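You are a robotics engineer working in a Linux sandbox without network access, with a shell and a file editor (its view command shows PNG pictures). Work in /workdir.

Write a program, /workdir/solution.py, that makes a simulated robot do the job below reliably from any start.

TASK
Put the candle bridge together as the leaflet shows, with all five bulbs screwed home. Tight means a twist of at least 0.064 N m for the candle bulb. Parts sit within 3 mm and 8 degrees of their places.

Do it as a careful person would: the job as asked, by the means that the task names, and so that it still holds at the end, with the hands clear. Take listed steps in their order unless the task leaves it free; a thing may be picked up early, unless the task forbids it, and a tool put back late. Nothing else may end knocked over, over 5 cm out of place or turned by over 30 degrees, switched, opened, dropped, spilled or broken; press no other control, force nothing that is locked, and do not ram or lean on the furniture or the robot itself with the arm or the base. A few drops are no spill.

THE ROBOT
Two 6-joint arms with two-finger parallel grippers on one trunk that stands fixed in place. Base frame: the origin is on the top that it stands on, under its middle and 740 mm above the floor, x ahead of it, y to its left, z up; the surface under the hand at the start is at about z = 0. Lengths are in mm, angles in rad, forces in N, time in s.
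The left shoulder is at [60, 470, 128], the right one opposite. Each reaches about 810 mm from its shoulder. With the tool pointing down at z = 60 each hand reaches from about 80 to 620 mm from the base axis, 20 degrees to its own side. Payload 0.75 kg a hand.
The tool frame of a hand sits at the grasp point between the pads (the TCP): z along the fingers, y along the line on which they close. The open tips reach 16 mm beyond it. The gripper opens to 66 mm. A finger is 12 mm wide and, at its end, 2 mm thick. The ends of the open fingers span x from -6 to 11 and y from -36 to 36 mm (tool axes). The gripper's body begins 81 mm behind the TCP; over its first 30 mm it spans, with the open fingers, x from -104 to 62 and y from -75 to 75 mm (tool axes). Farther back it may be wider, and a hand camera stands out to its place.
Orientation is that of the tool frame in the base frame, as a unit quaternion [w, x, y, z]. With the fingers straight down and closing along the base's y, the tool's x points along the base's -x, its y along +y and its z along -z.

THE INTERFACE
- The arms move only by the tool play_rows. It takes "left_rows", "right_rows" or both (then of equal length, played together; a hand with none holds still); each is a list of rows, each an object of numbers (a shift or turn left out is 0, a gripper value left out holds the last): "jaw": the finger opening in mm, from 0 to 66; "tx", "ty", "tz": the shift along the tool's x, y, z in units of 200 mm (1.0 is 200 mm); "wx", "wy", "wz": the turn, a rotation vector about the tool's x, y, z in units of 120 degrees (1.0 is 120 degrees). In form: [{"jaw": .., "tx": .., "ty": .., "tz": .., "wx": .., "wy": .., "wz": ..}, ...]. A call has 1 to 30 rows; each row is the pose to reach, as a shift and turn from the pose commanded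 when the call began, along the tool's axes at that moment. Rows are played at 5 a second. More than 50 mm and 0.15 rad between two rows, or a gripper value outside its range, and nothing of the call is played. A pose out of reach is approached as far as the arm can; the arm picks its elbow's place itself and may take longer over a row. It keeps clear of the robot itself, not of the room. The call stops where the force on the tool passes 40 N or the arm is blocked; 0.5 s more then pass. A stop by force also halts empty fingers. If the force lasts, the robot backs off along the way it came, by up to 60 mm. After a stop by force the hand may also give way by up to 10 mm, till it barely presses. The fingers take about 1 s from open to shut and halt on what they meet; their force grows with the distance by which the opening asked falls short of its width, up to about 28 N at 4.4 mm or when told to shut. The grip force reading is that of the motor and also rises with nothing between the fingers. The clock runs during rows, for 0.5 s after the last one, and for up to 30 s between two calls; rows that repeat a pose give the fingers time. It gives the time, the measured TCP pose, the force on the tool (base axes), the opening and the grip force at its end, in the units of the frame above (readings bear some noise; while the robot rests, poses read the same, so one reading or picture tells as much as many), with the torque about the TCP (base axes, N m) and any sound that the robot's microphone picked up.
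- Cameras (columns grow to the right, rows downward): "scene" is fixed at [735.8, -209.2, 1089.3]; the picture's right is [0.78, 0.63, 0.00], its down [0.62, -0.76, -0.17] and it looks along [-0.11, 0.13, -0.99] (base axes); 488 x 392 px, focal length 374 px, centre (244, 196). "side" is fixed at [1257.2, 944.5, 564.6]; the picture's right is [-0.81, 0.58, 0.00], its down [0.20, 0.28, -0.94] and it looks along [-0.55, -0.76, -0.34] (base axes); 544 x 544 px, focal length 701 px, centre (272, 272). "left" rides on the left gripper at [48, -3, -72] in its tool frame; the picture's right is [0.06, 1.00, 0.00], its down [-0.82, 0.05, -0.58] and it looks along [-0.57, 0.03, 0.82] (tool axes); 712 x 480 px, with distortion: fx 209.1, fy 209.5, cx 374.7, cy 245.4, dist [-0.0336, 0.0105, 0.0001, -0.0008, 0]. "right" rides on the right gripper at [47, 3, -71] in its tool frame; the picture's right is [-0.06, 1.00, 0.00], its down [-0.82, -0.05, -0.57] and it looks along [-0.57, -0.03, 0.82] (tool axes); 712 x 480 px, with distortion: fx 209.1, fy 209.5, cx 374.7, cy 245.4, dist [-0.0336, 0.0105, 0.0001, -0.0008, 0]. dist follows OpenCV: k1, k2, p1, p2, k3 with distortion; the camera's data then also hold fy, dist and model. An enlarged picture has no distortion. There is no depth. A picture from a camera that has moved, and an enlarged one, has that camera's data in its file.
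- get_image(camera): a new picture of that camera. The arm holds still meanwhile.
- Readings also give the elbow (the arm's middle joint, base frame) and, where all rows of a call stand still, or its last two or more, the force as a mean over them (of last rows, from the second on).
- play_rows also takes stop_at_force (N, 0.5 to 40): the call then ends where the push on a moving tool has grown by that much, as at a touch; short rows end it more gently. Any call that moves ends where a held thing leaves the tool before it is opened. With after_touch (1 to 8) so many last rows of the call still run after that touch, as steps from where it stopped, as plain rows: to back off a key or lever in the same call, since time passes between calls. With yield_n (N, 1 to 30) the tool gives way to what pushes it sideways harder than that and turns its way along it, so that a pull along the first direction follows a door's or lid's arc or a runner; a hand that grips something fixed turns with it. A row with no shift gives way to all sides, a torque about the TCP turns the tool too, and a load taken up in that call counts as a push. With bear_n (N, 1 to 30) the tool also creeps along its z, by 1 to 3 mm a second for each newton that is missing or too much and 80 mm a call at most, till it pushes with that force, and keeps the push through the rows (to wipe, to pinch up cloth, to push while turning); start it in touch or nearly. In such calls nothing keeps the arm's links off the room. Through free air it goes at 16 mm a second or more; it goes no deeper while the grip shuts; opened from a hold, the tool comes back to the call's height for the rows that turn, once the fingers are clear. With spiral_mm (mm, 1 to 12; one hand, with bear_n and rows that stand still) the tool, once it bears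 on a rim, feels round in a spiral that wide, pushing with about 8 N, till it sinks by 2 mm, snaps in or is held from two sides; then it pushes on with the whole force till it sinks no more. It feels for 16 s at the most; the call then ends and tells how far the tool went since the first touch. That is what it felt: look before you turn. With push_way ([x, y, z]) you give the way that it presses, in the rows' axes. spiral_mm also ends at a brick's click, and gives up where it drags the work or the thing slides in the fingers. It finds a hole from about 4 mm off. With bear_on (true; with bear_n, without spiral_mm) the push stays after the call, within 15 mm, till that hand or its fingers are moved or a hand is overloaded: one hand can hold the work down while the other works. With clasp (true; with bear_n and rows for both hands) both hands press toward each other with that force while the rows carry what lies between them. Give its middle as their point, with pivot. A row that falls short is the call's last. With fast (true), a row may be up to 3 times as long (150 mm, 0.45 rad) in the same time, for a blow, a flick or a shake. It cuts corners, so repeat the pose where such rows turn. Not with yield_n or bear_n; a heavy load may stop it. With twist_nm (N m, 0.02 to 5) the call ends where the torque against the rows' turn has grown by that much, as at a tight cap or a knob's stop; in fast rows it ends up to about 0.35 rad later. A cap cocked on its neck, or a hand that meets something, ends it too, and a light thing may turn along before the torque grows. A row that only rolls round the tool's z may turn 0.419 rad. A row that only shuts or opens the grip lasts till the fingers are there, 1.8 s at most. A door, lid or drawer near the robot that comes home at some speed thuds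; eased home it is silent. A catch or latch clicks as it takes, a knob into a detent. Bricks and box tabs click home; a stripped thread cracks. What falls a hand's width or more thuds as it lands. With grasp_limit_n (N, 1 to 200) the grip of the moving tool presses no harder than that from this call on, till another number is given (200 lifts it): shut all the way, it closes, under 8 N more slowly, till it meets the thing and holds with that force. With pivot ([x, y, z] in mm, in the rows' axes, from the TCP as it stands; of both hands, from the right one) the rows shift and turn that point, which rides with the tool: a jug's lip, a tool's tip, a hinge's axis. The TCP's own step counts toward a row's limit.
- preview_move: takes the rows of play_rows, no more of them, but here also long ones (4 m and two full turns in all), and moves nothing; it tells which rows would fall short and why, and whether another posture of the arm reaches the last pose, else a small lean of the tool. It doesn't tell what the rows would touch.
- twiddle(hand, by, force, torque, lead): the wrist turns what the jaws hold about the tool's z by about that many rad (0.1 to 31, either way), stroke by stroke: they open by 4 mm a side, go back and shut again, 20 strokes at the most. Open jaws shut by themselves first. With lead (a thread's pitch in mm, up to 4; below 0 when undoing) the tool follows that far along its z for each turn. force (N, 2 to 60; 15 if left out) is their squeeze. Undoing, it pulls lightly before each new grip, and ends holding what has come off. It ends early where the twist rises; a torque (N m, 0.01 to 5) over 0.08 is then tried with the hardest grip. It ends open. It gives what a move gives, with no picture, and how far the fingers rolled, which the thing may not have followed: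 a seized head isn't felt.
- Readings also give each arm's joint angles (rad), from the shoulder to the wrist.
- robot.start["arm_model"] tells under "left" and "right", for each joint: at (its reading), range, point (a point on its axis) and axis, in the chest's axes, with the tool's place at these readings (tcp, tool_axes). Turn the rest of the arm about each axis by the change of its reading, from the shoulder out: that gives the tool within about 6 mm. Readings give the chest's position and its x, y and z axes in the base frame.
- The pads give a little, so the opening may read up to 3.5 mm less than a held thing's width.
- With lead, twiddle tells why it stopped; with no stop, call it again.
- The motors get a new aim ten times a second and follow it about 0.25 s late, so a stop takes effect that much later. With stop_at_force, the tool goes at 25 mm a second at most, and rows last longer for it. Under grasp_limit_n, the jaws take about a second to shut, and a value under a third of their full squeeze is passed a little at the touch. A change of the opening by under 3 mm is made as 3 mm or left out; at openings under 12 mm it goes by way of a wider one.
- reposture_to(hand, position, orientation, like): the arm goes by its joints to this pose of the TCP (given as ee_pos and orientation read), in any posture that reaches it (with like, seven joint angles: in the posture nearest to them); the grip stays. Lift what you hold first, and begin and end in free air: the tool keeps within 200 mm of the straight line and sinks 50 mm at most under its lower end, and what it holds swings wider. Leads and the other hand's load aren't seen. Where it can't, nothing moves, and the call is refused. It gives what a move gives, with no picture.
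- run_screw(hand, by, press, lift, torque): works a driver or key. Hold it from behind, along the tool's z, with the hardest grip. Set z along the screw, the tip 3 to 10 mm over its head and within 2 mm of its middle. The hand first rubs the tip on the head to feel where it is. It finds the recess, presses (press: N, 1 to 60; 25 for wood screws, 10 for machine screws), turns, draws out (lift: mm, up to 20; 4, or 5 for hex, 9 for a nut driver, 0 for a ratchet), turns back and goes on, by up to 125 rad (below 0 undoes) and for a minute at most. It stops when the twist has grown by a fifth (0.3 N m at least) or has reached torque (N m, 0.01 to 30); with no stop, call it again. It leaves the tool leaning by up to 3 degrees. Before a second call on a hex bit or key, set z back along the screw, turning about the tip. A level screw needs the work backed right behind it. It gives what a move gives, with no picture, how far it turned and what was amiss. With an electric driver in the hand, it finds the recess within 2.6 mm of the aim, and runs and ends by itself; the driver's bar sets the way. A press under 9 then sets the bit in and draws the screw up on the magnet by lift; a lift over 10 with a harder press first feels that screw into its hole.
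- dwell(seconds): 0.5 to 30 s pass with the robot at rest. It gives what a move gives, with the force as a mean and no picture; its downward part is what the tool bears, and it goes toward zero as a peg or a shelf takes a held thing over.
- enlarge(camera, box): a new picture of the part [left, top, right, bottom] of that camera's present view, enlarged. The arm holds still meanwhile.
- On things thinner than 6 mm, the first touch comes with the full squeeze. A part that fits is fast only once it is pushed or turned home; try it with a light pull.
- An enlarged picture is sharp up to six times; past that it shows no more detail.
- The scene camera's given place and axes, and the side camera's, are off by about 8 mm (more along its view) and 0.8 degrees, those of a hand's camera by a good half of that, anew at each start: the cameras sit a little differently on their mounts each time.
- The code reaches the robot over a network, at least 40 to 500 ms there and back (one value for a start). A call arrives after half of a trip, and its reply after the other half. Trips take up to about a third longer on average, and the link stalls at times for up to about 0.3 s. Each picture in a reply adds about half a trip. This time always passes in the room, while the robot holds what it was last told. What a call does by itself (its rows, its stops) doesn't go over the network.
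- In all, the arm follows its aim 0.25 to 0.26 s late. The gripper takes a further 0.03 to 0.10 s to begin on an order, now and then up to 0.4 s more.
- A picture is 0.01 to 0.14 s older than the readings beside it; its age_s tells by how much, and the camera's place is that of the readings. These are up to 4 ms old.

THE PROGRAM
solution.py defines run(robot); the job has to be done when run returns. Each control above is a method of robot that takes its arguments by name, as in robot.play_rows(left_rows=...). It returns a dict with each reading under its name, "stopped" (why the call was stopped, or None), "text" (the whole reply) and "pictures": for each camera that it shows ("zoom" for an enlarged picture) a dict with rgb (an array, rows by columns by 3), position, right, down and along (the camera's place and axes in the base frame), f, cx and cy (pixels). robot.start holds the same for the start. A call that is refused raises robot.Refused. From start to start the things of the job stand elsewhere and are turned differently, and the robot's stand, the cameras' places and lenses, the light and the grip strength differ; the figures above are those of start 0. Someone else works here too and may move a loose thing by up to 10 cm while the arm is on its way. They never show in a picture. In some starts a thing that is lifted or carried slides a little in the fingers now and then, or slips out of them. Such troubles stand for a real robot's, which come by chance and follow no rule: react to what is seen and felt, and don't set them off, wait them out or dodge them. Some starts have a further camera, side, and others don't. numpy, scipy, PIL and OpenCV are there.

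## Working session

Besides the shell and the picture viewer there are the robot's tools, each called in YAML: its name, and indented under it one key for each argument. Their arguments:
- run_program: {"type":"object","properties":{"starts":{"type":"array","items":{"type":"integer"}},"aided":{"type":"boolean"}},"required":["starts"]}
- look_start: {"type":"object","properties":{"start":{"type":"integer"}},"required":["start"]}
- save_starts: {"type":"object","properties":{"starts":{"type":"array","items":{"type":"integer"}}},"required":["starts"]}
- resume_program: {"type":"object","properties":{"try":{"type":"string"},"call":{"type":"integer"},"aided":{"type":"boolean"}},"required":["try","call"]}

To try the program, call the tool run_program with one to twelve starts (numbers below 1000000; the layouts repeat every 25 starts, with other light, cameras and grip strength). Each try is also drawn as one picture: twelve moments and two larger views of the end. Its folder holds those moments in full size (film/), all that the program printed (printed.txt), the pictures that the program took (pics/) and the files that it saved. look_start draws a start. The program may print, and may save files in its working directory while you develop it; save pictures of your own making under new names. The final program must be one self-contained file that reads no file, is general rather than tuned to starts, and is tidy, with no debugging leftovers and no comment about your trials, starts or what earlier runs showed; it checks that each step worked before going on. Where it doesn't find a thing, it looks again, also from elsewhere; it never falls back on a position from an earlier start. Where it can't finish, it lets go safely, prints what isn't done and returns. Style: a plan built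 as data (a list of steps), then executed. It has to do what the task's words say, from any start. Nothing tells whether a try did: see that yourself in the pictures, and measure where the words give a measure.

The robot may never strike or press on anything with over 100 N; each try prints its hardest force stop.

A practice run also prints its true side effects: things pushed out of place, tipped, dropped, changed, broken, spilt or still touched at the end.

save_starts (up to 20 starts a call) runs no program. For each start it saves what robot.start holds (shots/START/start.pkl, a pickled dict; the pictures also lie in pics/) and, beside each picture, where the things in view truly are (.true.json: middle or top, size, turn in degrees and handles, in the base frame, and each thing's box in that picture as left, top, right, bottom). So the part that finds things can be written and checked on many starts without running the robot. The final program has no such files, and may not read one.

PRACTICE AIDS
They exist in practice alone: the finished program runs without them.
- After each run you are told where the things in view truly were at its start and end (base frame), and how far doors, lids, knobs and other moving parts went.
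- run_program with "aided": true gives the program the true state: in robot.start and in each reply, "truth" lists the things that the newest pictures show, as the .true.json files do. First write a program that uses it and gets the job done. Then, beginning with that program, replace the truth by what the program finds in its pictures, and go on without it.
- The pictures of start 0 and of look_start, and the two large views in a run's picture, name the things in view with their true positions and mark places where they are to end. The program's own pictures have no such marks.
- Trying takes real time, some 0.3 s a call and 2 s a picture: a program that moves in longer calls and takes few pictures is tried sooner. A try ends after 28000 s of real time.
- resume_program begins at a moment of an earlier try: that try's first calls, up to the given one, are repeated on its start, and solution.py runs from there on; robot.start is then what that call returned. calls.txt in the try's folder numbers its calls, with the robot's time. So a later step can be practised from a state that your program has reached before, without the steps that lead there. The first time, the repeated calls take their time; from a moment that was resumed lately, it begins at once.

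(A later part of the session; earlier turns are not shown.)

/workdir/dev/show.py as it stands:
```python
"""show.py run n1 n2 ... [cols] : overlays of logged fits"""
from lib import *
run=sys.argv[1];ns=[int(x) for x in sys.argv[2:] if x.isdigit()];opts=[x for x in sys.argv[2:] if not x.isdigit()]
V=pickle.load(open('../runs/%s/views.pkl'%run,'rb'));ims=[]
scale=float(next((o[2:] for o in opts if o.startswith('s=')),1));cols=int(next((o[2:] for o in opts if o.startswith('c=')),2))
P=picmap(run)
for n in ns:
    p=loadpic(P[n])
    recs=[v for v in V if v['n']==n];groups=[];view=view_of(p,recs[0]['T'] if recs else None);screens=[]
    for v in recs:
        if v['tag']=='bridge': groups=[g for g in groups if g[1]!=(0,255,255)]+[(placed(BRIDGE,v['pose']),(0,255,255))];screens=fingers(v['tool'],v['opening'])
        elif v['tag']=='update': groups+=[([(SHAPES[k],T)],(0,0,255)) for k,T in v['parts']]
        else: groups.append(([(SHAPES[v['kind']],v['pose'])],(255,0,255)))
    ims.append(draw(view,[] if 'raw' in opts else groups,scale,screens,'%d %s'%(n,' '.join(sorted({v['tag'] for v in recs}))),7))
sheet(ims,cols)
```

View /workdir/runs/032_start116/film.png

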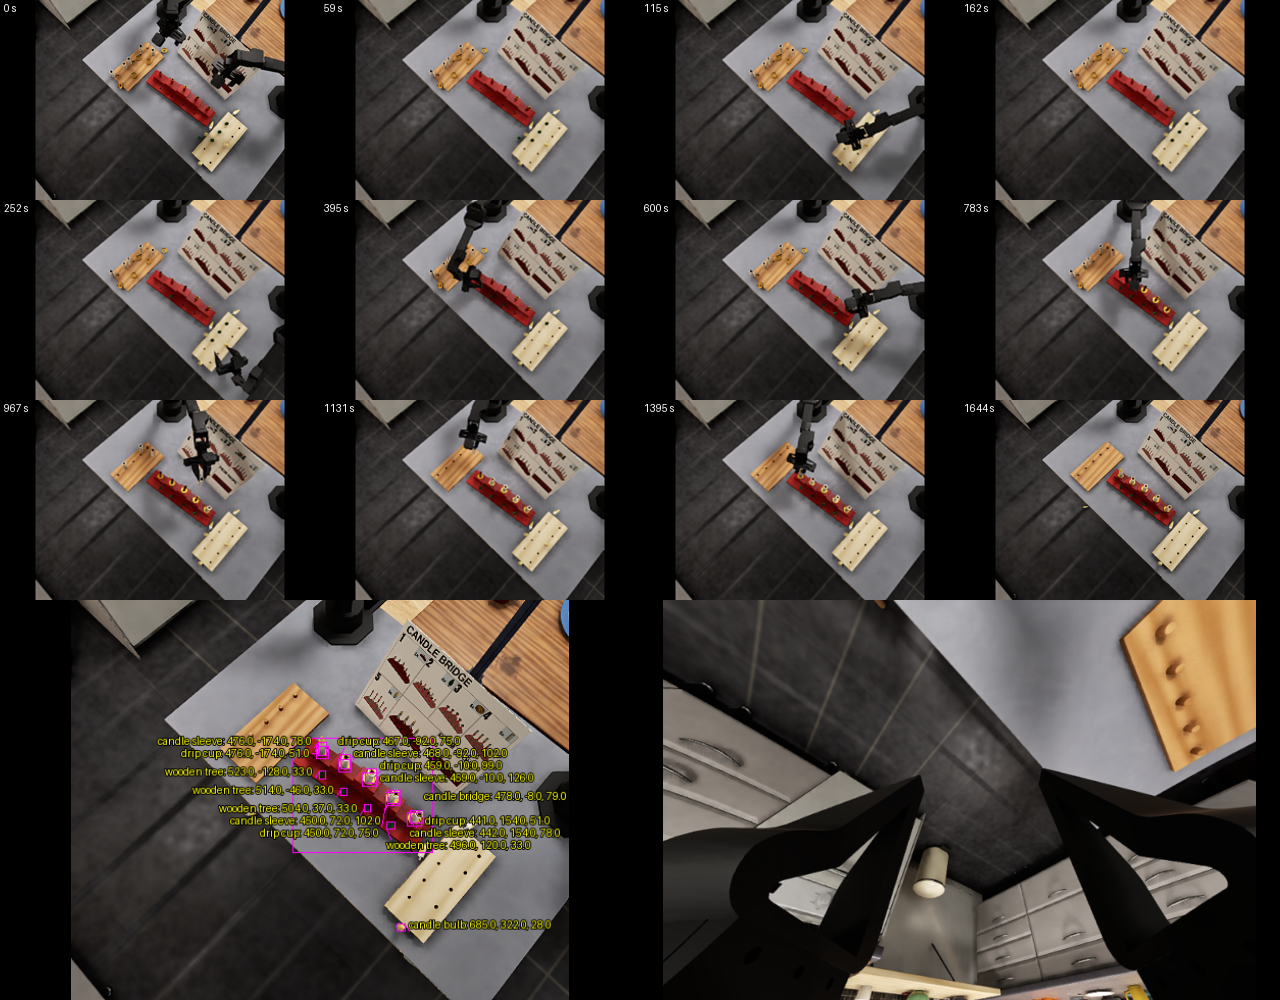

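```bash
cd /workdir; W=220 dev/L 032_start121 1290 1345 | grep -v "check_seats \(tree\|cup\|sleeve\)" | cut -c1-220 | head -90; cat dev/xlog.py | head -150
```

```text
1291 2224 bridge n724 f0.81 l0.65 [-0.3 0.3 -0.2] [-0.1 -0.2 0.1]
1291 2224 check_seats bulb n0 f0.00 l0.00 [0. 0. 0.] 0.0
1291 2224 check_seats bulb n74 f0.83 l0.76 [-0.1 0.2 1. ] 0.1
1291 2224 seats True []
1291 2224 TAKE right bulb [427.8 60.9 157.7] tilt0 h17/45 jaw32 > bridge[-20 -82] 2.3 cpu116
1294 2239 bridge n404 f0.78 l0.61 [ 0.1 -0.1 0.3] [-0. -0.1 0.1]
1294 2239 pinpoint bulb n61 f0.85 l0.84 [-0.2 -1.2 -0.6] 0.7 [427.6 59.7 157.1] tilt0
1296 2242 pinpoint bulb n156 f0.60 l0.10 [ 1.8 2.9 -2.3] 3.6 [425.7 57.6 158.8] tilt2
1303 2252 ease 14.3/1.1/2/0 9.4/2.0/2/1 3.5/1.4/2/1 3.0/0.8/2/0 0.5/1.0/2/0 -0.4/1.0/0/2 miss [-0.9 0.4 -0.4] F [-1.5, -1.6, -0.3]
1304 2254 grip 0 16.4 Tq [-0.19, -0.01, 0.0] F [0.1, -0.1, 2.5]
1306 2257 check_grip bulb n98 f0.55 l0.33 [-0.1 -0. -3.1] 3.6
1306 2257 INSERT bulb bridge[-20 -82] h20/41 jaw32 q [ 0.8 0.2 1.7 -0. 0.6 0. ]
1308 2261 check_grip bulb n56 f0.54 l0.23 [-0.8 -0.4 0.3] 0.5
1308 2261 check_grip bulb n63 f0.59 l0.26 [-5.2 -3.7 2.4] 4.2
1308 2261 bridge n608 f0.78 l0.63 [-1.4 -0.5 0.3] [-0.1 -0. 0.7]
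1310 2264 check_grip bulb n81 f0.55 l0.29 [ 1.7 1. -0.3] 2.3
1310 2264 check_grip bulb n104 f0.45 l0.36 [ -1.6 -2. -10.1] 11.4
1310 2264 bridge n755 f0.81 l0.61 [0. 0.1 0.1] [-0.1 -0. 0. ]
1319 2278 ease 11.4/1.4/2/0 8.9/1.3/1/1 6.7/0.6/2/1 6.0/0.7/1/0 3.6/1.2/1/1 2.0/0.8/2/1 -0.7/0.7/2/0 -2.0/0.4/-1/0 miss [ 0.3 -0.3 -2. ] F [0.0, 0.0, -1.5]
1320 2278 check_grip bulb n88 f0.46 l0.25 [-0.2 -0.3 2.9] 4.1
1320 2278 check_grip bulb n105 f0.45 l0.28 [-1.9 -1.8 4.2] 3.5
1320 2278 let go, foot off rest [-3.7 -2. 1.7] F [0.0, 0.0, -1.5]
1320 2278 before opening Tq [0.04, -0.09, 0.04] F [0.0, 0.0, -1.5]
1321 2280 grip 32 32.2 Tq [0.01, -0.08, 0.07] F [-0.1, 0.3, -0.7]
1323 2282 bridge n649 f0.79 l0.62 [ 0.3 0.6 -0.4] [ 0. -0.1 0.1]
1323 2282 check_seats bulb n0 f0.00 l0.00 [0. 0. 0.] 0.0
1323 2282 check_seats bulb n86 f0.11 l0.02 [-0.7 -0.6 -1.6] 0.2
1323 2282 seats False [('bulb', -82, 1)]
1323 2282 SCREW bridge[-20 -82]
1323 2282 INSPECT bulb
1325 2287 bridge n593 f0.81 l0.65 [ 0.4 -0. 0.5] [0. 0.1 0.1]
1325 2287 check_seats bulb n34 f0.73 l0.49 [-0.3 -0.1 0.2] 0.2
1325 2287 check_seats bulb n40 f0.23 l0.10 [-0.4 -0.5 -1.2] 1.3
1325 2287 seats False [('bulb', -82, 2)]
1327 2295 bridge n547 f0.79 l0.65 [-0.5 0.3 0.7] [-0.1 -0.5 0.1]
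1327 2295 check_seats bulb n34 f0.74 l0.57 [ 0.1 -0.3 -0.1] 1.4
1327 2295 check_seats bulb n39 f0.30 l0.09 [ 1.4 -1.5 -2.5] 1.4
1327 2295 seats False [('bulb', -82, 3)]
1329 2299 bridge n524 f0.79 l0.53 [ 0.2 -0.3 0.5] [0.1 0.2 0.1]
1329 2299 check_seats bulb n32 f0.75 l0.68 [-0.1 0.2 -0.4] 2.1
1329 2299 check_seats bulb n36 f0.27 l0.10 [-1.1 1. -1.4] 1.0
1329 2299 seats False [('bulb', -82, 4)]
1331 2303 bridge n346 f0.82 l0.63 [ 0.3 0.1 -0.2] [ 0.1 -0.1 0.1]
1331 2303 check_seats bulb n32 f0.73 l0.60 [-0.1 0. 0.5] 1.6
1331 2303 check_seats bulb n33 f0.61 l0.55 [-0.5 1.3 -0.7] 1.9
1331 2303 seats True []
1331 2303 SCREW bridge[-20 -82]
1331 2303 stroke right h18/0 from -152 arc 328
1334 2316 bridge n610 f0.80 l0.58 [0.6 0.6 0. ] [ 0. -0.1 0.1]
1334 2316 bulb_depth bulb n72 f0.29 l0.05 [ 0.6 0.1 -4.3] 0.6
1334 2316 PRINT Trouble while trying to screw bulb 2 home: a bulb is not seen in its socket
1334 2316 SCREW bridge[-20 -82]
1334 2316 INSPECT bulb
1336 2323 bridge n556 f0.78 l0.65 [ 0.8 0.6 -0. ] [-0.1 0.1 0.1]
1336 2323 check_seats bulb n36 f0.75 l0.52 [-0.3 -0.4 0.1] 0.4
1336 2323 check_seats bulb n38 f0.30 l0.14 [-1.6 -0.7 -1.6] 1.7
1336 2323 seats False [('bulb', -82, 2)]
1338 2331 bridge n547 f0.79 l0.66 [-0.8 0.3 0.8] [-0.1 -0.5 0.1]
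1338 2331 check_seats bulb n34 f0.75 l0.62 [ 0.2 -0.3 0. ] 1.7
1338 2331 check_seats bulb n42 f0.32 l0.12 [ 0.6 -1.7 -1.7] 3.1
1338 2331 seats False [('bulb', -82, 3)]
1340 2336 bridge n526 f0.80 l0.56 [-0. -0.4 0.5] [0.2 0.1 0.1]
1340 2336 check_seats bulb n32 f0.78 l0.70 [ 0. 0.2 -0. ] 1.4
1340 2336 check_seats bulb n42 f0.34 l0.14 [0.6 0. 0.9] 1.5
1340 2336 seats False [('bulb', -82, 4)]
1342 2340 bridge n345 f0.81 l0.61 [0.2 0.2 0. ] [ 0. -0.1 0.1]
1342 2340 check_seats bulb n32 f0.77 l0.69 [-0.2 -0. 0.4] 1.9
1342 2340 check_seats bulb n32 f0.61 l0.57 [-0.7 1.4 -0.7] 1.6
1342 2340 seats True []
1342 2340 SCREW bridge[-20 -82]
1342 2340 stroke right h18/0 from -152 arc 328
1345 2353 bridge n599 f0.79 l0.60 [0.9 1. 0.4] [-0. -0.2 0.1]
1345 2353 bulb_depth bulb n76 f0.29 l0.05 [ 0.6 0. -4.2] 1.1
1345 2353 PRINT Trouble while trying to screw bulb 2 home: a bulb is not seen in its socket
1345 2353 SCREW bridge[-20 -82]
1345 2353 INSPECT bulb
import pickle, time, traceback, sys, types
np.set_printoptions(precision=1,suppress=True,linewidth=200)
_F=open('log.txt','w');_S=dict(n=0,t=0,pic=None,last=None);_V=[];_real_print=print
def log(*a): _real_print('%4d %4d'%(_S['n'],_S['t']),*a,file=_F,flush=True)
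class Abort(BaseException): pass
MAXT,MAXM=3100,10
def print(*a):
    if _S.get('eg'): log('    ease cut',' '.join(_S['E']));_S['eg']=None
    if sys.exc_info()[0] and not issubclass(sys.exc_info()[0],Mishap): log(traceback.format_exc())
    _S['m']=_S.get('m',0)+1;log('PRINT',*a);_real_print('%d'%_S['n'],*[str(x).replace('Trouble while trying to','!')[:130] for x in a])
class Spy:
    def __init__(s,r): s.r=r;s.start=r.start;s.Refused=r.Refused
    def __getattr__(s,name):
        def f(**k):
            if _S['t']>MAXT or _S.get('m',0)>MAXM: raise Abort()
            out=getattr(s.r,name)(**k);_S['n']+=1;_S['t']=out.get('t',_S['t']);_S['last']=out;name=='play_rows' and _S.update(rep=out)
            if out.get('pictures'): _S['pic']=_S['n']
            x=[l for l in out['text'].split('\n') if any(w in l.lower() for w in('sound','hear','short'))] if name=='play_rows' else 0
            if x or out.get('stopped'): log('REPLY',str(out.get('stopped'))[:110],x)
            return out
        return f
def wrap(cls,name,after=None,before=None):
    old=getattr(cls,name)
    def f(*a,**k):
        if before: before(*a,**k)
        out=old(*a,**k)
        if after: after(out,*a,**k)
        return out
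    setattr(cls,name,f)
def keepv(tag,view,**k): _V.append(dict(tag=tag,n=_S['pic'],f=view.f,middle=view.middle,T=view.T.copy(),balance=view.balance,**k))
def tw(A,B,p=(0,0,0)): return np.r_[apply(B,p)-apply(A,p)],round(angle_between(A[:3,2],B[:3,2])/DEG,1)
def gname(G,tool):
    if abs(G[1,2])>.7: return 'ends'
    return 'h%d/%d%s'%(apply(inverse(G),PAD)[2]+.5,round(np.degrees(np.arctan2(-G[0,2],-G[2,2]))),'r%d'%np.degrees(np.arcsin(tool[2,1])) if abs(tool[2,1])>.05 else '')
def sname(s): return '%s%s'%(s.fixture or 'table',np.int_(s.mouth[:2]))
def _fb(out,job,arm,view,about,spread):
    T,f=out;W=job.world.fixtures['bridge'];l=apply(inverse(W),about);log('    bridge n%d f%.2f l%.2f'%(f.count,f.found,f.least),apply(T,l)-about,twist_between(W,T)[3:]/DEG);keepv('bridge',view,pose=T,tool=arm.tool,opening=arm.opening)
wrap(Job,'fit_bridge',_fb)
def _fp(out,job,view,shape,T,spread,screens):
    kind=[k for k in SHAPES if SHAPES[k] is shape][0];T2,f=out;who=sys._getframe(2).f_code.co_name
    log('    %s %s n%d f%.2f l%.2f'%(who,kind,f.count,f.found,f.least),*tw(T,T2,shape.centre),*((apply(T2,shape.centre),'tilt%d'%(angle_between(T2[:3,2],UP)/DEG)) if who=='pinpoint' else ()));keepv(who,view,kind=kind,pose=T2,prior=T)
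wrap(Job,'fit_part',_fp)
wrap(Job,'take',before=lambda job,c:log('TAKE',c.arm.side,c.part.kind,c.part.centre,'tilt%d'%(angle_between(c.part.axis,UP)/DEG),gname(c.grip,c.tool),'jaw%d'%c.jaw,'>',sname(c.spot),'%.1f'%c.cost,'cpu%d'%time.process_time()))
wrap(Job,'insert',before=lambda job,arm,spot,tool,jaw,room:log('INSERT',spot.kind,sname(spot),gname(arm.held.grip,tool),'jaw%d'%jaw,'q',arm.joints_for(tool)))
wrap(Job,'set_down',before=lambda job,arm,spot,tool,jaw:log('SETDOWN',spot.kind,sname(spot),gname(arm.held.grip,tool)))
wrap(Job,'let_go',before=lambda job,arm,jaw,T:log('  let go, foot off rest',(arm.tool@arm.held.grip)[:3,3]-T[:3,3],'F',_S['rep'][arm.side+'_force']))
wrap(Job,'screw',before=lambda job,seat:log('SCREW',sname(seat)))
wrap(Job,'inspect',before=lambda job,k:log('INSPECT',k))
wrap(Job,'search',before=lambda job,k:print('SEARCH',k))
wrap(Job,'bulb_depth',lambda out,job,arm,b:log('  depth %.2f'%out[1],out[0]))
wrap(Job,'follow_part',lambda out,*a:out or log('  follow_part failed'))
wrap(Job,'calibrate',lambda out,job,a:log('CAL',a.side,a.amiss*AMISS*([1000]*6+[1]*3+[1000]*3+[1]*3+[1000]*2),a.balance*100))
def _sv(out,job):
    log('SURVEY',{k:(T[:2,3].round().tolist(),round(float(np.degrees(np.arctan2(T[1,0],T[0,0]))),1)) for k,T in job.world.fixtures.items()},[len(job.world.loose(k)) for k in COUNTS])
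    for p in job.world.loose(): log('    ',p.kind,p.centre.round(),'tilt%d'%(angle_between(p.axis,UP)/DEG),'%.2f'%p.share)
wrap(Job,'survey',_sv)
wrap(World,'update',lambda out,w,view,around,radius,*a,**k:radius>160 or (log('    update',[(p.kind,np.int_(p.centre).tolist(),int(angle_between(p.axis,UP)/DEG),round(float(p.share),2)) for p in out]),keepv('update',view,parts=[(p.kind,p.T) for p in w.parts])))
wrap(Arm,'settle',lambda out,arm,T,tol=0,*a:log('    settle',out,'calls',_S['n']-_S['n0']),lambda *a:_S.update(n0=_S['n']))
wrap(Arm,'grip',lambda out,arm,jaw,*a:log('  grip',round(float(jaw)),out,'Tq',_S['rep'][arm.side+'_torque'],'F',_S['rep'][arm.side+'_force']),lambda arm,jaw,*a:jaw and arm.jaw==0 and not arm.held and log('  before opening Tq',_S['rep'][arm.side+'_torque'],'F',_S['rep'][arm.side+'_force']))
def _e0(arm,point,goal,way,step,gate,*a): _S.update(E=[],eg=(point,goal,way))
def _e1(arm,by):
    if 'eg' in _S and _S['eg']:
        point,goal,way=_S['eg'];d=goal-apply(arm.tool,point);_S['E'].append('%.1f/%.1f/%d/%d'%(d@way,dist(d-way*(d@way)),-arm.force@way,dist(arm.force-way*(arm.force@way))))
def _e2(out,arm,point,goal,way,*a):
    log('    ease',' '.join(_S['E']),'miss',apply(arm.tool,point)-goal,'F',_S['rep'][arm.side+'_force']);_S['eg']=None
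wrap(Arm,'ease',_e2,_e0);wrap(Arm,'send',lambda out,arm,by,**k:_e1(arm,by))
wrap(Job,'check_seats',lambda out,job,arm,part:log('  seats',part.checked,[(p.kind,int(p.spot.mouth[1]),p.doubts) for p in job.world.aboard() if p.doubts]))
_st=Job.stroke
def _stroke(arm,path):
    k,stalled=_st(arm,path);T=arm.tool_at(path);tot=sum(dist(x[3:]) for x in twist_between(T[:-1],T[1:]))
    log('  turned %.2f of %.2f'%(tot*k/(len(path)-1),tot),stalled,'off',apply(arm.tool,PAD)-apply(T[k],PAD));return k,stalled
Job.stroke=staticmethod(_stroke)
_ls=longest_stroke
def longest_stroke(*a):
    o=_ls(*a);o and log('  stroke',o[0].side,gname(o[1],np.eye(4)),'from %d arc %d'%(o[2]/DEG,o[3]/DEG));return o
wrap(Job,'__init__',lambda out,job,robot:_S.update(job=job))
_run=run
def run(robot):
    try: _run(Spy(robot))
    except BaseException: print(traceback.format_exc().split('\n')[-2]);log(traceback.format_exc())
    finally:
        pickle.dump(_V,open('views.pkl','wb'));w=_S['job'].world
        if w: print('END cpu%d'%time.process_time(),'seated',[sum(p.kind==k for p in w.seated()) for k in COUNTS],'checked',sum(p.checked for p in w.seated()),'tight',sum(p.tight for p in w.seated()))
```

```bash
cd /workdir; grep -n "def longest_stroke" -A45 src/h_plan.py; grep -n "SCREW" src/*.py
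```

```text
349:def longest_stroke(room, arms, T):
350-    """The arm, the grip and the bearings of the longest clockwise turn that a hand can give a bulb."""
351-    strokes = []
352-    for arm, (g, grip) in itertools.product(arms, enumerate(SCREW_GRIPS)):
353-        tools = T @ pose(rot_z(-BEARINGS)) @ inverse(grip)
354-        q, cost = strain(arm, tools)
355-        cost[cost < np.inf] += room.cost(arm, q[cost < np.inf], SCREW_JAW) * 3
356-        linked = (np.maximum(cost, np.roll(cost, -1)) < 3) & (np.abs(q - np.roll(q, -1, 0)).max(1) < 0.2)
357-        for first in np.nonzero(linked & ~np.roll(linked, 1))[0]:
358-            arc = np.argmin(np.roll(linked, -first)) * BEARINGS[1]
359-            strokes.append((arc * (1.5 if g == 0 else 1 - 0.03 * g), arm, grip, -BEARINGS[first], arc))
360-    return max(strokes, key=lambda stroke: stroke[0])[1:] if strokes else None
src/h_plan.py:128:SQUEEZES, GENTLE_SQUEEZE, SCREW_SQUEEZE = {'tree': 22, 'cup': 16, 'sleeve': 16, 'bulb': 18}, 9, 25
src/h_plan.py:345:SCREW_GRIPS = np.array([grip_pose(18, 0, np.array([3, 0.7, 11]))] + [grip_pose(18.5, lean) for lean in (15, 25, 35, 45, 55, 65)])
src/h_plan.py:346:SCREW_JAW = 32.0
src/h_plan.py:352:    for arm, (g, grip) in itertools.product(arms, enumerate(SCREW_GRIPS)):
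src/h_plan.py:355:        cost[cost < np.inf] += room.cost(arm, q[cost < np.inf], SCREW_JAW) * 3
src/i_job.py:477:        mouth, arm.jaw = seat.pose(self.world, 0)[:3, 3], SCREW_JAW
src/i_job.py:504:        if abs(arm.grip(0, SCREW_SQUEEZE) - 16.5) > 3:
src/i_job.py:511:        arm.grip(SCREW_JAW)
```

```bash
cd /workdir/dev; python3 show.py 032_start121 1294 1296 1306 1308 1310 1320 1323 1331 c=3 2>&1 | tail -3
```

```text
(no output)
```

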